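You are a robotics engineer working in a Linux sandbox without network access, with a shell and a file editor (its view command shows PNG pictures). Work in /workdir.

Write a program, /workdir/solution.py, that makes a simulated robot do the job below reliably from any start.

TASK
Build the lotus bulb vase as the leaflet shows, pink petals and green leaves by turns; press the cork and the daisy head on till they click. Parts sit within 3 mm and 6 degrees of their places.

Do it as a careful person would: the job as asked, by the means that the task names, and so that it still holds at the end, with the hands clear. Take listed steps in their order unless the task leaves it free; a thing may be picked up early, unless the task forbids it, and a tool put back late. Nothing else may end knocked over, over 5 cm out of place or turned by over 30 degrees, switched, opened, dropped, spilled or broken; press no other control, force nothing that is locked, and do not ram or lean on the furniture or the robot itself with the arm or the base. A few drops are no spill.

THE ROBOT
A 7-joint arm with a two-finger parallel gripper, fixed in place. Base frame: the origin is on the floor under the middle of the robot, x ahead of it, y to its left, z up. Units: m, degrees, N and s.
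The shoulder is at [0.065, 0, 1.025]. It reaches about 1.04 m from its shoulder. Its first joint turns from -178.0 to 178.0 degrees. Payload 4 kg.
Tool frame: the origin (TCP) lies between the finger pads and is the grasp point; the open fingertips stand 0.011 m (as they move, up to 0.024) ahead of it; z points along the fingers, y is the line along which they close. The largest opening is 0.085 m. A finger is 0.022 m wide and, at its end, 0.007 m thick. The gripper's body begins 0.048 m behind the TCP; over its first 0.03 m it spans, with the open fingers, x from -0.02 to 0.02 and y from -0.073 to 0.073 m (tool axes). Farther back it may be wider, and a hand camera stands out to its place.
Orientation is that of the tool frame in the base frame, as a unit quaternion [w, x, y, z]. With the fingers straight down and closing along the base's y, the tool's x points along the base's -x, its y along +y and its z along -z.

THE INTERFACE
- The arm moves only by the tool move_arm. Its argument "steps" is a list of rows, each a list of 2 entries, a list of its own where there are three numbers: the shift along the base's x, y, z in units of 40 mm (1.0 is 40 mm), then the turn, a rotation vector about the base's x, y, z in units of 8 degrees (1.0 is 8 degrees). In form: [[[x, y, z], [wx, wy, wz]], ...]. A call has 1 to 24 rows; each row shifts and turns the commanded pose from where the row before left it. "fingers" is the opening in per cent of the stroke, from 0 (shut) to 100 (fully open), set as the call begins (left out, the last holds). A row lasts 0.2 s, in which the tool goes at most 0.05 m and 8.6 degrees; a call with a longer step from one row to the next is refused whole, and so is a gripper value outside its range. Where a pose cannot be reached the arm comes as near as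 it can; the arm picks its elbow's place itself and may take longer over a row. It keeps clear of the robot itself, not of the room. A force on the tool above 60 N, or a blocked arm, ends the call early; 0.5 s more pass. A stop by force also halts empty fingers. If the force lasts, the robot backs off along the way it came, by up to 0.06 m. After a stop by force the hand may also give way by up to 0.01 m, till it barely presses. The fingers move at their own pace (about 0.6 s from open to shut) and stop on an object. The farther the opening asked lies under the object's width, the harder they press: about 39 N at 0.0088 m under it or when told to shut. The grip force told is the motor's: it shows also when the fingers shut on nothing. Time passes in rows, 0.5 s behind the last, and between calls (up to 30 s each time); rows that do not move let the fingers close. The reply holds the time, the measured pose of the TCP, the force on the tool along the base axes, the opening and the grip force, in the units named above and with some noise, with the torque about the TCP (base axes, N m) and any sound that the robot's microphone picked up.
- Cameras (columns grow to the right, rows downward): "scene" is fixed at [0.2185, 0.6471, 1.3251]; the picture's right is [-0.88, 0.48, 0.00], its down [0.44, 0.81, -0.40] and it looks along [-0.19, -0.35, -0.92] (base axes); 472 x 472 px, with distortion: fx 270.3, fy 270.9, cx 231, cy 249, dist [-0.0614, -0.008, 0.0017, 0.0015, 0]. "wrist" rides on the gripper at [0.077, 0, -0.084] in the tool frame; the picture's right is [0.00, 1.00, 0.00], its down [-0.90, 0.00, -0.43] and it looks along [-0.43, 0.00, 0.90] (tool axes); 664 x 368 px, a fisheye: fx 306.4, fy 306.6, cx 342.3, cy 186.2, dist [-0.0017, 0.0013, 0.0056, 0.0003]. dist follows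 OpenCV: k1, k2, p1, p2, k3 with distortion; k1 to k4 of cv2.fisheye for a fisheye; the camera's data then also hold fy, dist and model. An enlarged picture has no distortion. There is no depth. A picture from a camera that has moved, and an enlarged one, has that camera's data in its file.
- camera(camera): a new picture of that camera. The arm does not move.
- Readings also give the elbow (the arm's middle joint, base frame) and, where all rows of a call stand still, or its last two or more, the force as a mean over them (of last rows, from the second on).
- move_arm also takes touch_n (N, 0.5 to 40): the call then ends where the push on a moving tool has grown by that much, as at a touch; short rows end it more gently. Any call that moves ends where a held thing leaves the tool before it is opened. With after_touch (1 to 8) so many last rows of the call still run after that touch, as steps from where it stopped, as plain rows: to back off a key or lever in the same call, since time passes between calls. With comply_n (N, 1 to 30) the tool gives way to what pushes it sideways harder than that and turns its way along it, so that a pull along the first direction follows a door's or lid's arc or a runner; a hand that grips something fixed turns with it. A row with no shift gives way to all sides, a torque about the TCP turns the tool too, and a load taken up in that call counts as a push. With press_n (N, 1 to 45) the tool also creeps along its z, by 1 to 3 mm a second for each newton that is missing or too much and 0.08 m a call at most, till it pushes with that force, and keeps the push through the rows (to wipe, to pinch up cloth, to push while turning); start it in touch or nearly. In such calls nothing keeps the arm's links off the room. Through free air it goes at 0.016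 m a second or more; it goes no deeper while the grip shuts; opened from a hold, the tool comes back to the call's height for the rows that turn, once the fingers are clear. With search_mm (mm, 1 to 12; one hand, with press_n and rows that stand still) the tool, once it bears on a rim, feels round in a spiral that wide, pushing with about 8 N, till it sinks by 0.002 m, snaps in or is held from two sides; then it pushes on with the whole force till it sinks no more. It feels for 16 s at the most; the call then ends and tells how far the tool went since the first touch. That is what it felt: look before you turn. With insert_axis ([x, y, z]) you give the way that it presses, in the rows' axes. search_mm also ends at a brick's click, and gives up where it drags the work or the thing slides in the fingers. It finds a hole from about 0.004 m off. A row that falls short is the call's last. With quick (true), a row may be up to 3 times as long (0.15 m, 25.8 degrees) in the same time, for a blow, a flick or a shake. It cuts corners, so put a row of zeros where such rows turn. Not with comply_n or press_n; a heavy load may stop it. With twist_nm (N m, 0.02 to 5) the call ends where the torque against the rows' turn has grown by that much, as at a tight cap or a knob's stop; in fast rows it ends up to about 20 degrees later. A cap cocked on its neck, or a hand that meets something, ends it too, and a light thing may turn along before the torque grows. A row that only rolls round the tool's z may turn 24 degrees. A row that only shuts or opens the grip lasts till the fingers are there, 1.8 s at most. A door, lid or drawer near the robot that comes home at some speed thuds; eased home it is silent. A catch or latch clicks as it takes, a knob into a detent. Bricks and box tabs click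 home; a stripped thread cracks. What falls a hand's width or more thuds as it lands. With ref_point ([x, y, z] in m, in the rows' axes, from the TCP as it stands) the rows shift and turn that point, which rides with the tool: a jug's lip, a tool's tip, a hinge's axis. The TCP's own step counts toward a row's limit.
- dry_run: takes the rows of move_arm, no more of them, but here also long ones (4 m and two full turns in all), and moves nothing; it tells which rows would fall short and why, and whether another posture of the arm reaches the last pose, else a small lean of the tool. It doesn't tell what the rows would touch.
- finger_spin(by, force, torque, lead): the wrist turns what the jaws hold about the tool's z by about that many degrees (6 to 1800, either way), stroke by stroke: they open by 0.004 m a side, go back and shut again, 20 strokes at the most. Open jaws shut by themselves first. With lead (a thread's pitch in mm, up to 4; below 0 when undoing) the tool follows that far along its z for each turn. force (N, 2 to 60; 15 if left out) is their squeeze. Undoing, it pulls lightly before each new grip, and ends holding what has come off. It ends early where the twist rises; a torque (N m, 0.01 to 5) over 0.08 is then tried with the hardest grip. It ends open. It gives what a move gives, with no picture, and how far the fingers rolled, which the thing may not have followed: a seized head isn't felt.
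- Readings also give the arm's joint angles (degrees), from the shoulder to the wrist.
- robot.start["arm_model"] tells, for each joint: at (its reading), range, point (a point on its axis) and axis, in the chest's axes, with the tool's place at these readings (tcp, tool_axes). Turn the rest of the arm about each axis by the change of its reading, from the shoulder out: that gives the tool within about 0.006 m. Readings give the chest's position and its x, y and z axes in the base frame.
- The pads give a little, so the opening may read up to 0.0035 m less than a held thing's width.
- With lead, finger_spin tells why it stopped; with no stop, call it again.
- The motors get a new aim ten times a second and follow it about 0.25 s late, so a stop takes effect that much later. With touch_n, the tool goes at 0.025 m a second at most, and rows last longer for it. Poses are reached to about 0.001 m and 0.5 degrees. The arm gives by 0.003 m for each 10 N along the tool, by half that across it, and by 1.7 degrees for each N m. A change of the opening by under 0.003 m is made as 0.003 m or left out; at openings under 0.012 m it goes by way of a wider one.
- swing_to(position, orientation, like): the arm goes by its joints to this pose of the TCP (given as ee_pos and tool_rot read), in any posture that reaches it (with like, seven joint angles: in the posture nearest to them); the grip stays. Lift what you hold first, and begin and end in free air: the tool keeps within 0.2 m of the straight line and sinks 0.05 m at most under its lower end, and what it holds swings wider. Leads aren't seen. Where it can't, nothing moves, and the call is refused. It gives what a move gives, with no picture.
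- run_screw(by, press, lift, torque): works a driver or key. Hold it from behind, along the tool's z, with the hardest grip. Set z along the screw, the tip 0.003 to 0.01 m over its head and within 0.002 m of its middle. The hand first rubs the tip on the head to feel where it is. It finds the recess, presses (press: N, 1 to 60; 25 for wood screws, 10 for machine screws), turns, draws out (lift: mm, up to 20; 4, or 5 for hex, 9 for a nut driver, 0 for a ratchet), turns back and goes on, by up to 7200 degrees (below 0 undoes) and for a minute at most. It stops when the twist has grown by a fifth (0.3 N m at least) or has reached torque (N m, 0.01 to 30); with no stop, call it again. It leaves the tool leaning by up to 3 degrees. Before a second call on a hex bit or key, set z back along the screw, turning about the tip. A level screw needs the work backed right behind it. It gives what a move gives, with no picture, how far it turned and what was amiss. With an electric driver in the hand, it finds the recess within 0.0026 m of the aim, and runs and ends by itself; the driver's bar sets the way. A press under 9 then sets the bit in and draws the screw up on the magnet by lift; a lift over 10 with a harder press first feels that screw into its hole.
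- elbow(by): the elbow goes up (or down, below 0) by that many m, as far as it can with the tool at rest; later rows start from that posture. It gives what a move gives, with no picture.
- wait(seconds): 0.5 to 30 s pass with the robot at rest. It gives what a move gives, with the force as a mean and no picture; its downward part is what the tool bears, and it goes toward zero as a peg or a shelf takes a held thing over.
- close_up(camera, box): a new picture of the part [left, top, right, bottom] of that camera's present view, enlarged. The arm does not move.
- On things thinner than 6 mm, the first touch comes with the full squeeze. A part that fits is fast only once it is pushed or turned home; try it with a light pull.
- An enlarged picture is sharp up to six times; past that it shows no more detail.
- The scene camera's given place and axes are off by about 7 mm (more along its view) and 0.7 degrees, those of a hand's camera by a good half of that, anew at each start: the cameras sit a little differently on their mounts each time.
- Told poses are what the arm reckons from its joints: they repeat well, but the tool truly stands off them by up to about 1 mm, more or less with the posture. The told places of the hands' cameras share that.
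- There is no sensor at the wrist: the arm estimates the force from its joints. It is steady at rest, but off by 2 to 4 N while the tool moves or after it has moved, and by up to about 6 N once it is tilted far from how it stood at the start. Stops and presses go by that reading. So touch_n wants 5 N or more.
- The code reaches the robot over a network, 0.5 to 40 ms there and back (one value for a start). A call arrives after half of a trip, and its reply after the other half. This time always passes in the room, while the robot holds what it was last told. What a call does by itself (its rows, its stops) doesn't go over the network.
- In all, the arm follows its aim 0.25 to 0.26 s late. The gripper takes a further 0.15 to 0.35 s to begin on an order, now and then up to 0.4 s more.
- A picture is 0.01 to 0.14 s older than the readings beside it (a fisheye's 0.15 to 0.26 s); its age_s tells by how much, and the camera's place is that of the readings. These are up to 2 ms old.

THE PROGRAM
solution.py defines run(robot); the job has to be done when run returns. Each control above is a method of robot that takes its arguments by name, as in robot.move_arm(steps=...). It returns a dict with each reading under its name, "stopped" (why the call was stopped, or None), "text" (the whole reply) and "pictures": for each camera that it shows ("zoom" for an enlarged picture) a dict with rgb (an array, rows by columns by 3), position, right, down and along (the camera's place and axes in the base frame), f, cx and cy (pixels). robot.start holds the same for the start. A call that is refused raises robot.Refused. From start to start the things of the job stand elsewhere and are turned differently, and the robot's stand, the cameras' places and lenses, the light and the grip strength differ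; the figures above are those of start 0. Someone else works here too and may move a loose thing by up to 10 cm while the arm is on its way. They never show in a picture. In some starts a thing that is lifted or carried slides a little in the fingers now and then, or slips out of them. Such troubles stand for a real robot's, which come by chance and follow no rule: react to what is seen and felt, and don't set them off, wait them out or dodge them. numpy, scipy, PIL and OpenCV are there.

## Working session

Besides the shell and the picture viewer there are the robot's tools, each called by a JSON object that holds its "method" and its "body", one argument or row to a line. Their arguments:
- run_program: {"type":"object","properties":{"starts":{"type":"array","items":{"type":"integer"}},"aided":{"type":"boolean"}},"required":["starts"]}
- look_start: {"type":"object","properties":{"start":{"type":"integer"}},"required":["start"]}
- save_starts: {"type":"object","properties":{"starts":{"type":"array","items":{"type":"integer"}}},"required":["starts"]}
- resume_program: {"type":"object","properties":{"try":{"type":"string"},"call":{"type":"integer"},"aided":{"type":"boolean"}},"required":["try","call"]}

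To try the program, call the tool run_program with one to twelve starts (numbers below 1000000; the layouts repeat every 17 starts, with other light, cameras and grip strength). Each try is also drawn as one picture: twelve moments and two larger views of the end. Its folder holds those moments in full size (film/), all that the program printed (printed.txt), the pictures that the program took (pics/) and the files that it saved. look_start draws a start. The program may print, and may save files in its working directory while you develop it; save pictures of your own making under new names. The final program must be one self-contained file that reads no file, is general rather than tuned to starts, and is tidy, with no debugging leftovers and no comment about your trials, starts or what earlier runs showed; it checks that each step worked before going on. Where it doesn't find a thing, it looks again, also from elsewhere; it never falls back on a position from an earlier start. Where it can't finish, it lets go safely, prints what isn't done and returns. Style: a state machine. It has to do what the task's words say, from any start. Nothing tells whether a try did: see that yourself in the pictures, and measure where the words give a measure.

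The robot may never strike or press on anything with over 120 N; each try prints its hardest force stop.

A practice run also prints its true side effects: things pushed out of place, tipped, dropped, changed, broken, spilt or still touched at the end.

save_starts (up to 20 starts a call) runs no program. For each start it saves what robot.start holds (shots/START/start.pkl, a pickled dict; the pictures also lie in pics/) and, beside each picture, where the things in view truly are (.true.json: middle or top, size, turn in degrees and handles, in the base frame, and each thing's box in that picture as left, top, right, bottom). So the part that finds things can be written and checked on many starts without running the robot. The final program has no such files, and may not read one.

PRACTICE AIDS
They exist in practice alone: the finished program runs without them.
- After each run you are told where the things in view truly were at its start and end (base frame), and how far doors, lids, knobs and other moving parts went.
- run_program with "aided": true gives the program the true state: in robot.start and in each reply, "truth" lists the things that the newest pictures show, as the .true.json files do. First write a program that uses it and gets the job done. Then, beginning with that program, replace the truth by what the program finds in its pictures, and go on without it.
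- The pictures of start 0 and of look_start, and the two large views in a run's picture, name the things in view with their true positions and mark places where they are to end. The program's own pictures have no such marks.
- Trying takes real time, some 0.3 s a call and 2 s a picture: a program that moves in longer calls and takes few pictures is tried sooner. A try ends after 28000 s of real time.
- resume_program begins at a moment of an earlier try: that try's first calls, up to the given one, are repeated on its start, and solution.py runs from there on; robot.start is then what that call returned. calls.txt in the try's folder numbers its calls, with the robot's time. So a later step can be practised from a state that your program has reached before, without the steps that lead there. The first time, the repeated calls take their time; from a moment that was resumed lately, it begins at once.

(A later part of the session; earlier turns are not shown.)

```bash
cd /workdir; cat src/00* src/10_geometry.py src/20_arm.py src/30_camera.py
```

```text
"""Builds the lotus bulb vase: ring, bulb, ring, cork, petals, leaves, stem, daisy head.

Every part is found in the hand camera's pictures by fitting its known outline, is looked at again
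in the fingers, and is checked in its place before the next one is fetched.  Lengths are in metres
and angles in degrees; a pose is a 4 x 4 matrix.
"""
from collections import Counter, namedtuple
from functools import lru_cache
from itertools import product
from operator import itemgetter

import cv2
import numpy as np
from scipy import ndimage
from scipy.optimize import least_squares
from scipy.spatial.transform import Rotation

MM = 0.001
UP = np.array([0.0, 0.0, 1.0])
first, inverse = itemgetter(0), np.linalg.inv


class Setback(Exception):
    """A step did not work; the state machine looks again and retries."""


# ---------------------------------------------------------------------------------- geometry

def unit(v):
    v = np.asarray(v, float)
    return v / np.maximum(np.linalg.norm(v, axis=-1, keepdims=True), 1e-12)


def length(v):
    return np.linalg.norm(v, axis=-1)


def wrap(degrees):
    return (degrees + 180.0) % 360.0 - 180.0


def heading(degrees):
    a = np.radians(degrees)
    return np.stack([np.cos(a), np.sin(a), 0 * a], -1)


def azimuth(v):
    return np.degrees(np.arctan2(v[..., 1], v[..., 0]))


def between(a, b):
    return np.degrees(np.arccos(np.clip((unit(a) * unit(b)).sum(-1), -1, 1)))


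def tipped(towards, degrees):
    """The upward direction, tipped by some degrees towards an azimuth."""
    a = np.radians(degrees)
    return np.cos(a) * UP + np.sin(a) * heading(towards)


def spin(vector):
    return Rotation.from_rotvec(vector).as_matrix()


def turn(axis, degrees):
    return spin(unit(axis) * np.radians(degrees))


def turn_of(matrix):
    return Rotation.from_matrix(matrix).as_rotvec()


def swing(a, b):
    """The shortest turn that brings direction a onto direction b."""
    axis = np.cross(a, b)
    if length(axis) < 1e-9:
        axis = np.cross(a, [0.6, 0.8, 0.1])
    return turn(axis, between(a, b))


def frame(rotation=np.eye(3), origin=(0.0, 0.0, 0.0)):
    pose = np.eye(4)
    pose[:3, :3], pose[:3, 3] = rotation, origin
    return pose


def place(pose, points):
    return np.asarray(points) @ pose[:3, :3].T + pose[:3, 3]


def place_balls(pose, balls):
    return np.c_[place(pose, balls[:, :3]), balls[:, 3]]


def shifted(pose, by):
    return frame(pose[:3, :3], pose[:3, 3] + by)


def along(pose, by):
    return shifted(pose, by * axis_of(pose))


def yawed(degrees, at=(0.0, 0.0, 0.0)):
    return frame(turn(UP, degrees), at)


def level(pose):
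    return frame(origin=origin(pose))


def resting(yaw, tilt, twist):
    return turn(UP, yaw) @ turn([0, 1, 0], tilt) @ turn(UP, twist)


def origin(pose):
    return pose[..., :3, 3]


def axis_of(pose):
    return pose[..., :3, 2]


def tilt_of(pose):
    return between(axis_of(pose), UP)


def gap(a, b):
    """Distance and angle between two poses."""
    return length(origin(a) - origin(b)), np.degrees(length(turn_of(a[:3, :3].T @ b[:3, :3])))


def hand_turn(yaw, back=UP):
    """The hand with its camera side towards `yaw`, then leaned until its back end points along `back`."""
    side = heading(yaw)
    return swing(UP, back) @ np.stack([side, np.cross(side, UP), -UP], 1)


def hand_yaw(pose):
    return azimuth(swing(-axis_of(pose), UP) @ pose[:3, 0])


def hand_at(rotation, point, ahead, aside=0.0):
    """The hand's pose that has `point` this far ahead of the TCP and towards the camera side."""
    return frame(rotation, point - ahead * rotation[:, 2] - aside * rotation[:, 0])


# --------------------------------------------------------------------------------------- arm

STROKE = 0.085
STILL = [[0.0, 0.0, 0.0], [0.0, 0.0, 0.0]]


def fingertip(opening):
    """How far the fingertips stand ahead of the TCP."""
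    return np.sqrt(0.057 ** 2 - (opening / 2 - 0.0047) ** 2) - 0.0327


@lru_cache(None)
def hand_boxes(opening):
    """The hand as boxes in the tool frame: their middles and half sizes.  The first two are the pads."""
    h, tip = opening / 2 / MM, fingertip(opening) / MM
    swung = np.arcsin(37.8 / 57) - np.arcsin((h - 4.7) / 57) - 0.13
    knuckle = np.array([30.6 + 31.8 * np.cos(swung), -83.8 + 31.8 * np.sin(swung)])
    pairs = [(11, h, h + 7, tip - 37.5, tip),
             (8.5, h + 7, h + 13, tip - 40, tip - 5),
             (14, h, h + 22, tip - 58, tip - 36),
             (19, 0.5 * h + 3, h + 14, -80, tip - 42),
             (14, 24, knuckle[0] + 5, -95, knuckle[1])]
    pairs += [(14, y - 12, y + 7, z - 8, z + 8) for y, z in np.linspace([h + 26, tip - 51], knuckle, 4)]
    spans = [s for x, y0, y1, z0, z1 in pairs for s in ((-x, x, y0, y1, z0, z1), (-x, x, -y1, -y0, z0, z1))]
    spans += [(-16, 16, -42, 42, -105, -48), (-37.5, 37.5, -24, 24, -150, -104), (-24, 24, -37.5, 37.5, -150, -104),
              (-54, -30, -18, 18, -121, -85), (62, 99, -15, 15, -117, -84), (35, 65, -8, 8, -128, -104),
              (30, 80, -47, 47, -168, -140), (-42, 42, -42, 42, -355, -150)]
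    spans = np.array(spans).reshape(-1, 3, 2) * MM
    return spans.mean(2), np.abs(np.diff(spans, axis=2)[..., 0]) / 2


@lru_cache(None)
def hand_dots(opening):
    """Points along the edges of the hand's boxes."""
    dots = []
    for middle, half in zip(*hand_boxes(opening)):
        counts = 2 + (half / (4 * MM if middle[2] > -0.04 else 10 * MM)).astype(int)
        grid = np.array(list(product(*[np.linspace(-1, 1, count) for count in counts])))
        dots.append(middle + half * grid[(np.abs(grid) == 1).sum(1) >= 2])
    return np.concatenate(dots)


def box_gaps(balls, opening):
    """The gap between each ball (last axis: x, y, z in the tool frame, and radius) and each box of the hand."""
    middles, halves = hand_boxes(opening)
    beyond = np.abs(balls[..., None, :3] - middles) - halves
    return length(np.maximum(beyond, 0)) + np.minimum(beyond.max(-1), 0) - balls[..., 3:]


class Arm:
    """Sends rows, and keeps the latest readings and the pose that the motors aim at."""

    def __init__(self, robot):
        self.robot = robot
        model = robot.start["arm_model"]
        joints = np.array(model["point"])
        self.shoulder = np.array(robot.start["chest position"]) + [joints[0, 0], joints[0, 1], joints[1, 2]]
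        self.links = length(joints[3] - joints[1]), length(joints[5] - joints[3]), length(model["tcp"] - joints[5])
        self.clicked = False
        self.take(robot.start)
        self.aim = self.pose

    def take(self, reply):
        w, x, y, z = reply["tool_rot"]
        self.pose = frame(Rotation.from_quat([x, y, z, w]).as_matrix(), reply["ee_pos"])
        self.opening = round(reply["grip_width"], 4)
        self.force = np.array(reply["ft_force"])
        self.joints = np.array(reply["joint angles"])
        self.elbow = np.array(reply["elbow"])
        self.stopped = reply["stopped"]
        self.clicked |= any(word in str(reply.get("heard")) for word in ("snap", "click"))

    def send(self, rows, **options):
        self.take(self.robot.move_arm(steps=rows, **options))

    def follow(self, poses, step=0.035, **options):
        """Goes through the poses in straight lines; False if the arm was stopped on the way."""
        rows, last = [], self.aim
        for pose in poses:
            shift = origin(pose) - origin(last)
            rotation = np.degrees(turn_of(pose[:3, :3] @ last[:3, :3].T))
            count = int(max(length(shift) / step, length(rotation) / 7.0)) + 1
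            rows += [[(shift / count / 0.04).tolist(), (rotation / count / 8.0).tolist()]] * count
            last = pose
        for start in range(0, len(rows), 24):
            self.send(rows[start:start + 24], **options)
            if self.stopped:
                self.aim = self.pose
                return False
        distance, angle = gap(last, self.pose)
        if distance > 3 * MM or angle > 1.5:
            self.aim = self.pose
        else:
            miss = turn_of(self.pose[:3, :3] @ last[:3, :3].T)
            self.aim = frame(spin(0.4 * miss) @ last[:3, :3], origin(last) + 0.4 * (origin(self.pose) - origin(last)))
        return True

    def settle(self, pose, back, tolerance, point=(0.0, 0.0, 0.0)):
        """Comes at `pose` from the side `back` until, for all the joints' friction, a point of the hand is on its line."""
        for _ in range(7):
            miss = place(self.pose, point) - place(pose, point)
            if length(miss - 0.8 * back * (miss @ back)) < tolerance and gap(self.pose, pose)[1] < 0.7:
                return
            if not self.follow([shifted(pose, 3.9 * MM * back), pose], step=MM):
                return

    def grip(self, opening):
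        self.send([STILL] * 3, fingers=float(np.clip(100 * opening / STROKE, 0, 100)))

    def push(self, axis, force, travel):
        """Pushes until a click, this force or this travel, then eases off; the hand is kept on its line as the arm gives."""
        start, unloaded = self.pose, self.force

        def creep(by):
            miss = origin(start) - origin(self.pose)
            shift = 0.85 * (miss - axis * (miss @ axis)) + by * axis
            rotation = 0.6 * turn_of(start[:3, :3] @ self.pose[:3, :3].T)
            self.send([[(shift / 0.04).tolist(), (np.degrees(rotation) / 8.0).tolist()], STILL, STILL])
            self.aim = self.pose if self.stopped else frame(spin(rotation) @ self.aim[:3, :3], origin(self.aim) + shift)
            return (unloaded - self.force) @ axis

        for _ in range(45):
            if creep(2 * MM) > force or self.clicked or self.stopped or (origin(self.pose) - origin(start)) @ axis > travel:
                break
        for _ in range(40):
            if creep(-2.5 * MM) < 2 or (origin(self.pose) - origin(start)) @ axis < 0:
                break

    def rest(self):
        self.take(self.robot.wait(seconds=0.5))

    def raise_elbow(self):
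        """Brings the elbow back up to the posture that `posture` reckons with."""
        if length(self.posture(self.pose)[0] - self.elbow) > 0.06:
            self.take(self.robot.elbow(by=0.3))
            self.aim = self.pose

    def posture(self, poses):
        """For hand poses, with the elbow up: its place, its bend, and the wrist's twist, flex and roll."""
        upper, fore, hand = self.links
        z, side = axis_of(poses), poses[..., :3, 0]
        wrist = origin(poses) - hand * z
        offset = wrist - self.shoulder
        outward = unit(offset * [1, 1, 0])
        bend = np.arccos(np.clip((length(offset) ** 2 - upper ** 2 - fore ** 2) / (2 * upper * fore), -1, 1))
        raised = np.radians(between(offset, UP)) - np.arctan2(fore * np.sin(bend), upper + fore * np.cos(bend))
        elbow = self.shoulder + upper * (np.sin(raised)[..., None] * outward + np.cos(raised)[..., None] * UP)
        forearm = unit(wrist - elbow)
        hinge = unit(np.cross(forearm, z))
        roll = np.degrees(np.arctan2((side * hinge).sum(-1), (side * np.cross(z, hinge)).sum(-1)))
        return elbow, np.degrees(bend), between(hinge, np.cross(UP, outward)), between(forearm, z), roll

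    def ease(self, poses):
        """Degrees that the joints have to spare at these poses; below zero a pose is out of reach."""
        _, bend, twist, flex, roll = self.posture(poses)
        return np.min([bend - 18, 138 - bend, 115 - twist, flex - 14, 110 - flex, 170 - np.abs(roll)], 0)


# ------------------------------------------------------------------------------------ camera

NOMINAL_MOUNT = frame(np.stack([[0, 1, 0], unit([-0.9026, 0, -0.4305]), unit([-0.4305, 0, 0.9026])], 1),
                      [0.0767, 0.0, -0.0846])


class Camera:
    """The hand camera.  Its place on the hand is refined by `calibrate`."""

    def __init__(self, arm):
        self.arm = arm
        self.mount = NOMINAL_MOUNT
        self.lens = arm.robot.start["pictures"]["wrist"]

    def pixels(self, points):
        """Fisheye pixels of points given in the camera's axes."""
        radius = np.maximum(length(points[..., :2]), 1e-9)
        angle = np.arctan2(radius, points[..., 2])
        bent = angle * np.polyval(list(self.lens["dist"][::-1]) + [1], angle ** 2)
        return self.lens["f"] * points[..., :2] * (bent / radius)[..., None] + [self.lens["cx"], self.lens["cy"]]

    def wide(self):
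        return Shot(self, self.arm.robot.camera(camera="wrist")["pictures"]["wrist"])

    def box(self, point, radius):
        """The square of the present view that holds what lies within `radius` of a point."""
        seen = place(inverse(self.arm.pose @ self.mount), point)
        height, width = self.lens["rgb"].shape[:2]
        half = int(np.clip(self.lens["f"] * np.arctan(radius / length(seen)), 45, height // 2))
        u, v = np.clip(self.pixels(seen), half, [width - half, height - half]).astype(int).tolist()
        return [u - half, v - half, u + half, v + half]

    def enlarge(self, box):
        return Shot(self, self.arm.robot.close_up(camera="wrist", box=box)["pictures"]["zoom"])

    def zoom(self, point, radius):
        return self.enlarge(self.box(point, radius))

    def calibrate(self, shots, sightings):
        """Finds the mount with which all sightings of one level thing agree; returns the thing's pose."""
        seen = [inverse(shot.pose) @ pose for shot, pose in zip(shots, sightings)]

        def unpack(x):
            return NOMINAL_MOUNT @ frame(spin(x[3:6]), x[:3]), frame(spin(x[9] * UP), x[6:9])

        def misfit(x):
            mount, thing = unpack(x)
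            misses = [inverse(thing) @ shot.hand @ mount @ pose for shot, pose in zip(shots, seen)]
            return np.concatenate([np.r_[origin(m), 0.08 * turn_of(m[:3, :3])] for m in misses] + [0.02 * x[:3]]) / MM

        guess = np.r_[np.zeros(6), origin(sightings[0]), np.radians(azimuth(sightings[0][:3, 0]))]
        result = least_squares(misfit, guess, loss="soft_l1", f_scale=0.4, x_scale=MM)
        if np.std(result.fun) > 0.6:
            raise Setback("the views of the disc disagree")
        self.mount, thing = unpack(result.x)
        return thing


class Shot:
    """One picture, with the hand's pose and opening at the time.

    `echoes` are the same cut-out taken with the hand elsewhere: only what rides with the hand has edges in all of them.
    """

    def __init__(self, camera, picture):
        self.camera = camera
        self.rgb = np.asarray(picture["rgb"])
        self.image = cv2.GaussianBlur(self.rgb.astype(np.float32), (0, 0), 0.9)
        self.size = np.array(self.rgb.shape[1::-1])
        self.fisheye = picture.get("model") == "fisheye"
        self.focal, self.centre = picture["f"], np.array([picture["cx"], picture["cy"]])
        told = np.stack([picture["right"], picture["down"], picture["along"]], 1)
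        self.hand = frame(spin(turn_of(told @ NOMINAL_MOUNT[:3, :3].T)), origin(camera.arm.pose))
        self.opening, self.mask, self.echoes = camera.arm.opening, None, []

    @property
    def pose(self):
        return self.hand @ self.camera.mount

    @property
    def eye(self):
        return origin(self.pose)

    def project(self, points):
        seen = place(inverse(self.pose), points)
        if self.fisheye:
            return self.camera.pixels(seen)
        return self.focal * seen[..., :2] / np.maximum(seen[..., 2:], 1e-4) + self.centre

    def ray(self, pixels):
        flat = (np.asarray(pixels, float) - self.centre) / self.focal
        if self.fisheye:
            angle = np.maximum(length(flat), 1e-9)[..., None]
            flat = flat * np.tan(np.minimum(angle, 1.5)) / angle
        return unit(np.concatenate([flat, np.ones_like(flat[..., :1])], -1) @ self.pose[:3, :3].T)

    def at_height(self, pixels, height):
        ray = self.ray(pixels)
        return self.eye + ray * (height - self.eye[2]) / np.minimum(ray[..., 2:], -1e-3)

    def scale(self, point):
        """Pixels per metre at a point."""
        return self.focal / length(point - self.eye)

    def sample(self, pixels, image=None):
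        image = self.image if image is None else image
        flat = pixels.reshape(-1, 2).astype(np.float32)
        grid = np.pad(flat, ((0, -len(flat) % 512), (0, 0))).reshape(-1, 512, 2)
        values = cv2.remap(image, grid, None, cv2.INTER_LINEAR, borderMode=cv2.BORDER_REPLICATE)
        return values.reshape((-1,) + image.shape[2:])[:len(flat)].reshape(pixels.shape[:-1] + image.shape[2:])

    def sees(self, points, margin=0.7 * MM):
        """Which points are inside the picture and not behind the fingers."""
        pixels = self.project(points)
        middles, halves = hand_boxes(self.opening)
        near = middles[:, 2] > -0.08
        eye = origin(self.camera.mount)
        ray = (place(inverse(self.hand), points) - eye)[:, None] + 1e-12
        low = (middles[near] - halves[near] - margin - eye) / ray
        high = (middles[near] + halves[near] + margin - eye) / ray
        enter, leave = np.minimum(low, high).max(2), np.maximum(low, high).min(2)
        hidden = ((enter < leave) & (enter < 1) & (leave > 0)).any(1)
        return ~hidden & (pixels > 4).all(1) & (pixels < self.size - 5).all(1)

    def unhidden(self):
        """A picture that is 1 where the view passes the fingers, and 0 on them and at the rim."""
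        if self.mask is None:
            pixels = np.moveaxis(np.mgrid[2:self.size[1]:6, 2:self.size[0]:6][::-1], 0, -1)
            seen = self.sees(self.eye + self.ray(pixels.reshape(-1, 2)), 2 * MM).reshape(pixels.shape[:2])
            self.mask = cv2.resize(seen.astype(np.float32), tuple(self.size.tolist()), interpolation=cv2.INTER_NEAREST)
            self.mask[-3:], self.mask[:, -3:] = 0, 0
        return self.mask

    def edges(self, points, outwards, reach, tint=None):
        """The strongest edge near each point, searched across the outline: pixel, normal and strength."""
        pixels = self.project(points)
        normal = unit(outwards)
        offsets = np.arange(-reach - 1, reach + 1.01, 0.5)
        line = pixels[:, None] + offsets[:, None] * normal[:, None]
        beside = 1.5 * normal[:, None, ::-1] * [1, -1]
        slope = np.inf
        for image in [self.image] + self.echoes:
            colours = np.mean([self.sample(line + side * beside, image) for side in (-1, 0, 1)], 0)
            if tint is None:
                slope = np.minimum(slope, length(colours[:, 2:] - colours[:, :-2]))
            else:
                slope = np.minimum(slope, 100 * np.maximum(tint(colours[:, :-2]) - tint(colours[:, 2:]), 0))
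        offsets = offsets[1:-1]
        peaks = (slope[:, 1:-1] >= slope[:, :-2]) & (slope[:, 1:-1] >= slope[:, 2:])
        merit = np.sqrt(slope[:, 1:-1]) * peaks * np.exp(-0.5 * (offsets[1:-1] / reach) ** 2)
        best, rows = np.argmax(merit, 1) + 1, np.arange(len(points))
        before, top, after = slope[rows, best - 1], slope[rows, best], slope[rows, best + 1]
        offset = offsets[best] + 0.5 * np.clip(0.5 * (before - after) / np.minimum(before - 2 * top + after, -1e-6), -1, 1)
        return pixels + offset[:, None] * normal, normal, top * (merit.max(1) > 0)

    def outline(self, shape, pose, screen=None):
        """The shape's visible edge points in its own frame, and the picture directions across them."""
        points, tangents, outwards = shape.outline(place(inverse(pose), self.eye))
        seen = self.sees(place(pose, points))
        if screen is not None:
            seen &= ~screen(place(pose, points), self.eye)
        points, tangents, outwards = points[seen], tangents[seen], outwards[seen]
        pixels = self.project(place(pose, points))
        across = unit(self.project(place(pose, points + 1e-4 * tangents)) - pixels)[:, ::-1] * [1, -1]
        side = ((self.project(place(pose, points + 1e-4 * outwards)) - pixels) * across).sum(1)
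        return points, across * np.where(side < 0, -1, 1)[:, None]


def fit(shape, guess, shots, slack, about=None, screen=None, reaches=(2.0, 1.0, 0.5, 0.3)):
    """Moves a shape until its outline lies on the pictures' edges.

    `slack` is how far the guess may be off: mm along, then degrees round, the axes of the frame `about`.
    `screen(points, eye)` tells which points other things hide.  `reaches` are the search widths in mm.
    Returns the pose and the share of the outline that was found.
    """
    about = guess if about is None else about
    held = inverse(about) @ guess
    stiffness = 1 / np.r_[np.multiply(slack[:3], MM), np.radians(slack[3:]), 0.05 * MM] ** 2
    change, support = np.zeros(7), 0.0

    def moved(by):
        return about @ frame(spin(by[3:6]), by[:3]) @ held

    for reach in reaches:
        found, total, pose = [], 0, moved(change)
        for shot in shots:
            points, across = shot.outline(shape, pose, screen)
            total += len(points)
            if len(points):
                scale = shot.scale(origin(pose)) * MM
                pixels, normal, strength = shot.edges(place(pose, points), across, max(reach * scale, 2.5),
                                                      shape.tint if reach > 0.6 else None)
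                keep = strength > 3.0
                found.append((shot, points[keep], pixels[keep], normal[keep], max(scale, 4.0)))
        if sum(len(f[1]) for f in found) < 12:
            return guess, 0.0

        def misses(by):
            """In mm across the outline; the last entry of `by` lets all edges lie a little outside it."""
            return by[6] / MM + np.concatenate([((shot.project(place(moved(by), points)) - pixels) * normal).sum(1) / scale
                                                for shot, points, pixels, normal, scale in found])

        miss = misses(change)
        slopes = np.stack([(misses(change + nudge) - miss) / 1e-5 for nudge in 1e-5 * np.eye(7)], 1)
        step = np.zeros(7)
        for spread in reach * np.array([0.8, 0.5, 0.3, 0.2, 0.2]):
            weight = 0.1 / spread ** 2 / (1 + ((miss + slopes @ step) / spread) ** 2) ** 2
            step = -np.linalg.solve(slopes.T @ (slopes * weight[:, None]) + np.diag(stiffness),
                                    slopes.T @ (weight * miss) + stiffness * change)
        change = change + step
        support = np.sum(np.abs(miss + slopes @ step) < 0.2) / total
    return moved(change), supportcat: 'src/00*': No such file or directory
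```

```bash
cd /workdir; cat src/40_shapes.py src/50_scene.py
```

```text
# ------------------------------------------------------------------------------------ shapes
# Sizes are written in mm.  Every shape stands on its own z axis.

Grip = namedtuple("Grip", "hand width cost")

# Colours, as ranges of log(red / green), log(green / blue) and log(green), measured against the disc's white.
PINK = ((0.33, 1.1), (-0.4, 0.04), (-1.8, 0.1))
LEAF_GREEN = ((-0.85, 0.07), (0.9, 3.0), (-1.8, 0.0))
STEM_GREEN = ((-2.5, -0.6), (0.6, 3.0), (-1.8, 0.2))
YELLOW = ((0.08, 0.32), (1.0, 3.5), (-0.9, 0.5))
TAN = ((0.245, 0.44), (0.45, 1.3), (-1.6, 0.1))
SALMON = ((0.18, 0.55), (-0.08, 0.16), (-0.75, 0.5))
WHITE = ((-0.1, 0.09), (-0.12, 0.15), (-1.0, 0.6))
BLACK = ((-1.5, 1.5), (-1.5, 1.5), (-5.0, -1.7))
PALE_WOOD = ((0.06, 0.32), (0.18, 0.6), (-0.8, 0.5))


def pinkness(rgb):
    return (0.5 * (rgb[..., 0] + rgb[..., 2]) - rgb[..., 1]) / (rgb.mean(-1) + 10)


def greenness(rgb):
    return (rgb[..., 1] - 0.7 * rgb[..., 0] - 0.3 * rgb[..., 2]) / (rgb.mean(-1) + 10)


def darkness(rgb):
    return -np.log(rgb.mean(-1) + 20)


def line(a, b, outward, spacing):
    count = max(1, int(length(b - a) / spacing))
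    share = (np.arange(count)[:, None] + 0.5) / count
    return a + share * (b - a), np.tile(unit(b - a), (count, 1)), np.tile(outward, (count, 1))


def circle(radius, height, spacing):
    outward = heading(np.linspace(0, 360, max(12, int(2 * np.pi * radius / spacing)), endpoint=False))
    return radius * outward + height * UP, np.cross(UP, outward), outward


def polygon(corners, spacing):
    """The sides of a level polygon whose corners run anticlockwise."""
    return [line(a, b, unit(np.cross(b - a, UP)), spacing) for a, b in zip(corners, np.roll(corners, -1, 0))]


def joined(pieces):
    return [np.concatenate(column) for column in zip(*pieces)]


def core(radius, *heights):
    """Points in and round the axis, for a shape's marks."""
    return MM * np.concatenate([np.r_[[height * UP], radius * heading(np.arange(0, 360, 60)) + height * UP]
                                for height in heights])


def beads(points, radius):
    return np.c_[points, np.full(len(points), radius)]


def prism(corners):
    """The planes (normal, offset) that bound everything under a level polygon."""
    normals = unit(np.cross(np.roll(corners, -1, 0) - corners, UP))
    return np.r_[np.c_[normals, -(normals * corners).sum(1)], [[0, 0, 1, -corners[0, 2]]]]


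class Shape:
    """What a thing looks like, what room it takes and how it may be held.

    `outline(eye)` gives the edge points seen from a place, their tangents, and directions out of the shape.
    `balls` and `solids` fill it, `turns` leave it the same to the fingers, and `rests` are the ways in which it
    may lie about: its tilt, its turn about its own axis, and how deep it stands in a holder.  `marks` are sets of
    points inside it with the colour that shows there; it is noticed by a `patch` of the first colour
    (inner radius, outer radius, and the least share of it that has this colour).
    """
    tint, marks, patch = None, (), None
    balls, solids = np.zeros((0, 4)), ()
    turns, spins = np.arange(360), [0]
    grips, rests = (), ()

    def marks_from(self, eye):
        return self.marks

    def above(self, sunk):
        """The shape as it shows when it stands this deep in a holder."""
        return self

    def middle(self, pose):
        return place(pose, 0.5 * (self.balls[:, :3].min(0) + self.balls[:, :3].max(0)))

    def extent(self):
        return (length(self.balls[:, :3] - self.middle(frame())) + self.balls[:, 3]).max()

    def twin(self, pose, like):
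        """Of the poses that differ from `pose` only by one of the shape's turns, the nearest to `like`."""
        twins = pose @ np.array([yawed(angle) for angle in self.turns])
        return twins[(twins[:, :3, :3] * like[:3, :3]).sum((1, 2)).argmax()]

    def allow(self, height, width, depths, pitches, asides=(0,), side=0, cost=0.0):
        """Adds the grips across `width` at this height for which the hand clears the shape."""
        for depth, pitch, aside in product(depths, pitches, asides):
            rotation = turn(UP, side) @ turn([0, 1, 0], pitch) @ hand_turn(0)
            hand = hand_at(rotation, height * MM * UP, fingertip(width * MM) - depth * MM, aside * MM)
            gaps = box_gaps(place_balls(inverse(hand), self.balls), width * MM)
            if gaps[:, :2].min() > -0.6 * MM and gaps[:, 2:].min() > -0.1 * MM:
                end_on = max(1 - between(origin(hand @ NOMINAL_MOUNT), UP) / 20, 0)
                awkward = (pitch / 45) ** 2 + 0.5 * (1 - depth / max(depths)) + abs(aside) / 10 + 2 * end_on
                self.grips += (Grip(hand, width * MM, cost + awkward),)


class Lathe(Shape):
    """A turned shape, given by (radius, height) from the foot up; `rims` are circles that show as edges."""

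    def __init__(self, profile, rims, rests, marks, patch):
        self.profile, self.rests, self.marks, self.patch = np.array(profile) * MM, rests, marks, patch
        self.rims = joined([circle(radius * MM, height * MM, 1.2 * MM) for radius, height in rims])
        corners = np.r_[[[0, self.profile[0, 1]]], self.profile, [[0, self.profile[-1, 1]]]]
        corners = np.insert(corners, 1, 0, axis=1)
        skin = joined([line(a, b, unit(np.cross([0, 1, 0], b - a)), MM) for a, b in zip(corners, corners[1:])])
        self.flanks = [column[np.abs(skin[2][:, 0]) > 0.1] for column in skin]
        middles = np.arange(corners[0, 2] + 2 * MM, corners[-1, 2] - MM, 3 * MM)[:, None] * UP
        inner = np.c_[middles, length(middles[:, None] - skin[0]).min(1)]
        outer = [(r, z) for r, z in rims if (r, z) in profile]
        self.balls = np.concatenate([inner] + [beads(circle((r - 0.5) * MM, np.clip(z, 0.5, profile[-1][1] - 0.5) * MM,
                                                           4 * MM)[0], 0.5 * MM) for r, z in outer])

    def hides(self, points, eye):
        path = points[:, None] + unit(eye - points)[:, None] * MM * np.geomspace(0.6, 90, 40)[:, None]
        radius = np.interp(path[..., 2], self.profile[:, 1] + 1e-9 * np.arange(len(self.profile)), self.profile[:, 0], 0, 0)
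        return (length(path[..., :2]) < radius - 0.08 * MM).any(1)

    def pieces(self, eye):
        points, tangents, normals = self.flanks
        cosine = ((normals * points).sum(1) - normals[:, 2] * eye[2]) / (normals[:, 0] * length(eye[:2]) + 1e-12)
        edge = np.abs(cosine) < 1
        pieces = [self.rims]
        for sign in (-1, 1):
            outward = heading(azimuth(eye) + sign * np.degrees(np.arccos(cosine[edge])))
            columns = [column[edge, :1] * outward + column[edge, 2:] * UP for column in self.flanks]
            kept = np.unique(np.cumsum(length(np.diff(columns[0], axis=0, prepend=0))) // MM, return_index=True)[1]
            pieces.append([column[kept] for column in columns])
        return pieces

    def outline(self, eye):
        columns = joined(self.pieces(eye))
        shown = ~self.hides(columns[0], eye)
        return [column[shown] for column in columns]


class Daisy(Lathe):
    """A hub and a boss, with eight flat petals between them."""
    RADIUS, UNDERSIDE, TOP = 28 * MM, 8.9 * MM, 10.4 * MM
    spins = np.arange(0, 45, 5)

    def __init__(self):
        super().__init__([(7, 0), (7, 10.4), (8.5, 10.4), (8.5, 18.5), (5, 22)], [(7, 0), (8.5, 18.5), (5, 22)],
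                         [(0, 0, 0), (27, 22.5, 0), (153, 22.5, 0), (180, 0, 0)],
                         [(WHITE, MM * (21 * heading(np.arange(0, 360, 45)) + 10 * UP)), (YELLOW, core(4, 20))], (14, 26, 0.3))
        side = [(15, 5.5), (19, 7.5), (24.5, 6.75), (28, 3)]
        corners = np.array([(x, -y, 0) for x, y in side] + [(x, y, 0) for x, y in side[::-1]]) * MM
        petals = [place(yawed(45 * k), corners) for k in range(8)]
        self.petals = joined([piece for petal in petals for piece in polygon(petal, 1.6 * MM)[:-1]])
        middle = 0.5 * (self.UNDERSIDE + self.TOP)
        self.balls = np.concatenate([self.balls] + [beads(circle(r * MM, middle, 4 * MM)[0], 0.75 * MM)
                                                    for r in (12, 17, 22, 27.2)])

    def marks_from(self, eye):
        return self.marks if eye[2] > self.TOP else [self.marks[0], (STEM_GREEN, core(4, 2))]

    def pieces(self, eye):
        points, tangents, outwards = self.petals
        return super().pieces(eye) + [(points + UP * (self.TOP if eye[2] > self.TOP else self.UNDERSIDE), tangents, outwards)]

    def hides(self, points, eye):
        share = (0.5 * (self.UNDERSIDE + self.TOP) - points[:, 2]) / (eye[2] - points[:, 2])
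        crossing = points + share[:, None] * (eye - points)
        return super().hides(points, eye) | (share > 0) & (length(crossing[:, :2]) < self.RADIUS)


class Ring(Shape):
    """Pearls with spacers between them; the origin is the ring's middle."""
    rests, spins = [(0, 0, 0)], np.arange(0, 25, 4)

    def __init__(self, radius, pearl, count):
        self.radius, self.pearl = radius * MM, pearl * MM
        self.balls = beads(self.radius * heading(np.linspace(0, 360, 2 * count, endpoint=False)), self.pearl)
        self.marks, self.patch = [(WHITE, self.balls[::2, :3])], (radius - pearl, radius + pearl, 0.35)

    def outline(self, eye):
        middles = self.balls[::2, :3]
        sight = unit(eye - middles)
        tangent = np.cross(UP, middles)
        across = unit(np.cross(tangent, sight))
        beside = np.cross(sight, across)
        pieces = []
        for angle in np.radians(np.add.outer([0, 180], [-30, -15, 0, 15, 30]).ravel()):
            outward = np.cos(angle) * across + np.sin(angle) * beside
            pieces.append((middles + self.pearl * outward, np.cross(sight, outward), outward))
        return joined(pieces)


class Stick(Shape):
    """A petal or leaf: x across its width, y through its thickness, z from its foot to its tip."""
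    turns = np.array([0, 180])
    rests, patch = [(0, 90, 10), (2.7, 90, 10), (90, 90, 0)], (0, 16, 0.08)

    def __init__(self, size, tint, colour, sunk=0):
        self.tint = tint
        self.above = lru_cache(None)(lambda sunk: Stick(size, tint, colour, sunk))
        self.marks = [(colour, MM * np.array(list(product((-5, 0, 5), [0], np.linspace(16, size - 14, 6)))))]
        side = ([(9, sunk)] if sunk else [(7.4, 0), (9, 1.6)]) + [(9, size - 32), (7.8, size - 21), (5.5, size - 10.5), (0, size)]
        self.corners = np.array([(x, 0, z) for x, z in side + [(-x, z) for x, z in side[-2::-1]]]) * [0.99, 1, 1] * MM
        widths, heights = zip(*side)
        self.balls = np.array([(share * (np.interp(z, heights, widths) - 1), 0, z, 1)
                               for z in np.linspace(1, size - 2, size // 5) for share in (-1, 0, 1)]) * MM

    def outline(self, eye):
        front = np.array([0, np.sign(eye[1]) * MM, 0])
        pieces = []
        for a, b in zip(self.corners, np.roll(self.corners, -1, 0)):
            outward = unit(np.cross([0, 1, 0], b - a))
            face = -front if outward @ (eye - a) > 0 else front
            pieces.append(line(a + face, b + face, outward, 0.6 * MM if a[2] == b[2] else 1.5 * MM))
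        return joined(pieces)


class Disc(Shape):
    """The slotted disc; its origin is the middle of its top face, with a slot on its x axis."""
    RADIUS, THICKNESS, HUB, SLOT_RADIUS, SLOT_DEPTH, SLANT = 75 * MM, 20 * MM, 8 * MM, 50 * MM, 14.3 * MM, 20.0
    tint = staticmethod(darkness)

    def __init__(self, slots=range(8)):
        pieces = []
        for slot in slots:
            out, beside = heading(45.0 * slot), heading(45.0 * slot + 90)
            middle, half_width, half_length = 50.02 * MM * out, 1.32 * MM, 9.33 * MM
            for sign in (-1, 1):
                side, end = middle + sign * half_width * out, middle + sign * half_length * beside
                pieces.append(line(side - 8.5 * MM * beside, side + 8.5 * MM * beside, sign * out, 1.5 * MM))
                pieces.append(line(end - 0.6 * MM * out, end + 0.6 * MM * out, sign * beside, 0.39 * MM))
        self.edges = joined(pieces)
        self.solids = [prism(circle(self.RADIUS, 0, 1)[0]), prism(circle(18 * MM, self.HUB, 1)[0])]

    def outline(self, eye):
        return self.edges

    @classmethod
    def seat(cls, slot):
        """A stick's pose at the bottom of a slot; its y axis points outwards."""
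        out = heading(45.0 * slot)
        axis = tipped(45.0 * slot, cls.SLANT)
        across = np.cross(out, UP)
        return along(frame(np.stack([across, np.cross(axis, across), axis], 1), cls.SLOT_RADIUS * out), -cls.SLOT_DEPTH)


class Board(Shape):
    """A board with its holders, each given as x and y of its middle, its sizes along them, and its top."""
    SIZE, THICKNESS, HOLDER = (240, 260), 8, 19

    def __init__(self, holders):
        slabs = [np.array([(x + i * a / 2, y + j * b / 2, top) for i, j in ((-1, -1), (1, -1), (1, 1), (-1, 1))]) * MM
                 for x, y, a, b, top in [(0, 0, *self.SIZE, self.THICKNESS)] + holders]
        self.solids = [prism(slab) for slab in slabs]
        self.edges = joined([piece for slab in slabs for piece in polygon(slab, 4 * MM)])

    def outline(self, eye):
        return self.edges


class Leaflet(Shape):
    """The leaflet's A-frame; its origin is the middle of the printed face's lower edge, and y points behind."""
    WIDTH, DEPTH, HEIGHT, MARGIN = 0.42, 0.193, 0.265, 0.008

    def __init__(self):
        foot, ridge = np.array([self.WIDTH / 2, 0, 0]), np.array([0, self.DEPTH / 2, self.HEIGHT])
        front, back = unit(np.cross(foot, ridge)), unit(np.cross(foot, ridge)) * [1, -1, 1]
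        planes = np.array([[*front, 0], [*back, -back @ ridge], [1, 0, 0, -foot[0]], [-1, 0, 0, -foot[0]], [*UP, -ridge[2]]])
        self.solids = [planes - [0, 0, 0, self.MARGIN]]
        self.edges = joined([line(-foot, foot, -ridge, 5 * MM), line(foot, foot + ridge, foot, 3 * MM),
                             line(-foot, ridge - foot, -foot, 3 * MM)])

    def outline(self, eye):
        return self.edges


PITCHES = np.arange(-70, 71, 10)
GLOBE = [(30 * np.cos(a), 41.5 + 30 * np.sin(a)) for a in np.radians(np.arange(-55, 41, 0.5))]

BULB = Lathe([(11, 0), (12, 1.5), (12, 10), (17, 10), (17, 12), (15, 12), (15, 15.5)] + GLOBE +
             [(19, 69), (16.2, 76), (14.4, 83), (13.4, 88), (12.9, 91), (12.9, 108.4), (12.2, 110)],
             [(11, 0), (17, 10), (12.2, 110), (9.8, 110)], [(0, 0, 0), (0, 0, 10), (105, 0, 0)],
             [(SALMON, core(20, 32, 51)), (BLACK, core(5, 102))], (0, 31, 0.15))
BULB.allow(100, 26, [8], [-20, -10, 0, 10, 20])
BULB.allow(41.5, 60, [8, 13], PITCHES, cost=0.5)

CORK = Lathe([(8, 0), (9.4, 2.5), (9.4, 10), (13.5, 10), (13.5, 20.8), (12.5, 22)],
             [(8, 0), (13.5, 10), (12.5, 22), (3.5, 22)], [(0, 0, 0), (67, 0, 0), (90, 0, 0), (180, 0, 0)],
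             [(TAN, np.r_[core(6, 4), core(10, 13, 19)])], (0, 12, 0.4))
CORK.allow(16, 27, [3, 4.5], PITCHES)
CORK.allow(16, 27, [3, 4.5], 180 + PITCHES)

STEM = Lathe([(2, 0), (2, 33), (4, 33), (6.5, 36.8), (6.5, 47), (4, 50), (2, 50), (2, 67), (3, 67), (4.5, 70), (2, 70), (2, 78)],
             [(2, 0), (6.5, 47), (4.5, 70), (2, 78)], [(0, 0, 12), (83, 0, 0), (95, 0, 0)],
             [(STEM_GREEN, np.r_[core(4, 39, 45), core(0.5, 22, 62)])], (0, 8, 0.35))
STEM.tint = greenness
STEM.allow(42, 13, [3, 7], PITCHES, asides=(-6, 0, 6))

DAISY = Daisy()
DAISY.allow(15, 17, [2, 3.2], [-10, 0, 10])

LARGE_RING, SMALL_RING = Ring(23.5, 3.8, 15), Ring(18.5, 3.0, 14)
LARGE_RING.allow(0, 54.6, [3.0], [0])
SMALL_RING.allow(0, 43, [2.2, 4], [0])

PETAL, LEAF = Stick(88, pinkness, PINK), Stick(66, greenness, LEAF_GREEN)
PETAL.allow(40, 18, [6], np.arange(-30, 31, 5), side=90)
LEAF.allow(30, 18, [6], np.arange(-30, 31, 5), side=90)
LEAF.allow(30, 18, [4], np.arange(-20, 21, 5), asides=(-6, 6), side=90)

PETAL_BOARD = Board([(0, 0, 200, 130, 18)])
TRIMMINGS_BOARD = Board([(0, 70, 220, 70, 20)] + [(x, -45, 6, 60, 15) for x in (-76.7, -53.3, -4.2, 14.2)])


# ------------------------------------------------------------------------------------- scene

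class Thing:
    """Something on the table; `pose` is None while its place is unknown."""

    def __init__(self, name, shape, pose=None):
        self.name, self.shape, self.pose, self.last = name, shape, pose, None

    def balls(self):
        return place_balls(self.pose, self.shape.balls)

    def solids(self):
        return [planes @ inverse(self.pose) for planes in self.shape.solids]


def depth_in(planes, points):
    """How far points are outside a convex solid; below zero they are inside it."""
    return (points @ planes[:, :3].T + planes[:, 3]).max(-1)


class Scene:
    """The table and everything known to be on it."""
    NEAR = 0.02

    def __init__(self):
        self.table, self.ground = None, Thing("table", Shape(), frame())
        self.disc, self.leaflet = Thing("disc", Disc()), Thing("leaflet", Leaflet())
        self.boards = [Thing("petal board", PETAL_BOARD), Thing("trimmings board", TRIMMINGS_BOARD)]
        self.parts = [Thing(name, shape) for name, shape in
                      [("large ring", LARGE_RING), ("bulb", BULB), ("small ring", SMALL_RING), ("cork", CORK)] +
                      4 * [("petal", PETAL)] + 4 * [("leaf", LEAF)] + [("stem", STEM), ("daisy", DAISY)]]

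    def known(self, skip=()):
        return [thing for thing in [self.disc, self.leaflet] + self.boards + self.parts
                if thing.pose is not None and thing not in skip]

    def floor(self, points):
        """The height of the table, board, holder or disc under each point."""
        height = np.full(points.shape[:-1], self.table)
        for thing in self.known([self.leaflet]):
            for planes in thing.solids():
                over = depth_in(planes[:-1], points) < 0
                height = np.where(over, np.maximum(height, -planes[-1, 3]), height)
        return height

    def sunk(self, shape, pose):
        """How far the shape reaches into what is under it."""
        balls = place_balls(pose, shape.balls)
        return (self.floor(balls[:, :3]) + balls[:, 3] - balls[:, 2]).max()

    def dropped(self, shape, pose):
        """The pose moved up or down until the shape rests on what is under it."""
        return shifted(pose, UP * self.sunk(shape, pose))

    def showing(self, shape, pose):
        """The shape without the part of it that stands in a slot."""
        sunk = round(self.sunk(shape, pose) / MM)
        return shape.above(sunk if sunk > 3 and tilt_of(pose) < 35 else 0)

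    def screen(self, *skip):
        """A test for which points the other things hide from an eye."""
        balls = np.concatenate([thing.balls() for thing in self.known(skip)] + [np.zeros((0, 4))])
        balls[:, 3] = np.maximum(balls[:, 3] + 0.5 * MM, 3 * MM)
        solids = [planes for thing in self.known(skip + (self.leaflet,)) for planes in thing.solids()]

        def hidden(points, eye):
            sight, middles = unit(points - eye), balls[:, :3] - eye
            ahead = sight @ middles.T
            crossed = (middles ** 2).sum(1) - ahead ** 2 < balls[:, 3] ** 2
            behind = (crossed & (ahead > 0) & (ahead < length(points - eye)[:, None] + balls[:, 3] - 2 * MM)).any(1)
            for planes, back in product(solids, (0, 5 * MM, 12 * MM)):
                behind |= depth_in(planes, points - back * sight) < -0.5 * MM
            return behind
        return hidden

    def claims(self, path, part):
        """Whether a line of sight ends on the leaflet, on the bulb or on another part of the same kind."""
        for thing in self.known([part]):
            if thing is self.leaflet and depth_in(thing.solids()[0], path).min() < -Leaflet.MARGIN:
                return True
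            if thing.shape in (BULB, part.shape):
                balls = thing.balls()
                if (length(path[:, None] - balls[:, :3]) - np.maximum(balls[:, 3], 4 * MM)).min() < 0:
                    return True
        return False

    def gaps(self, hands, opening, skip=(), load=np.zeros((0, 4))):
        """For each hand pose, the gap from the hand and its load to the table and to each thing."""
        body = np.r_[beads(hand_dots(opening), 0), load]
        points = body[:, :3] @ hands[:, :3, :3].transpose(0, 2, 1) + origin(hands)[:, None]
        radii = np.broadcast_to(body[:, 3], points.shape[:2])
        columns = [(points[..., 2] - radii).min(1) - self.table]
        for thing in self.known(skip):
            nearest = np.full(len(hands), self.NEAR)
            for planes in thing.solids():
                low = points[..., 2] - radii < self.NEAR - planes[-1, 3]
                np.minimum.at(nearest, np.nonzero(low)[0], depth_in(planes, points[low]) - radii[low])
            if len(thing.shape.balls):
                nearest = np.minimum(nearest, self.ball_gaps(thing.balls(), hands, opening, load))
            columns.append(nearest)
        return np.stack(columns, 1)

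    def ball_gaps(self, balls, hands, opening, load):
        middle = balls[:, :3].mean(0)
        balls = np.r_[[[*middle, (length(balls[:, :3] - middle) + balls[:, 3]).max()]], balls]
        local = np.concatenate([(balls[:, :3] - origin(hands)[:, None]) @ hands[:, :3, :3],
                                np.broadcast_to(balls[:, 3:], (len(hands), len(balls), 1))], 2)

        def gaps(some):
            nearest = box_gaps(some, opening).min(-1)
            if len(load):
                nearest = np.minimum(nearest, (length(some[..., None, :3] - load[:, :3]) - load[:, 3]).min(-1) - some[..., 3])
            return nearest

        nearest = np.full(len(hands), self.NEAR)
        close = np.nonzero(gaps(local[:, 0]) < self.NEAR)[0]
        for start in range(0, len(close), 100):
            nearest[close[start:start + 100]] = gaps(local[close[start:start + 100], 1:]).min(1)
        return nearest
```

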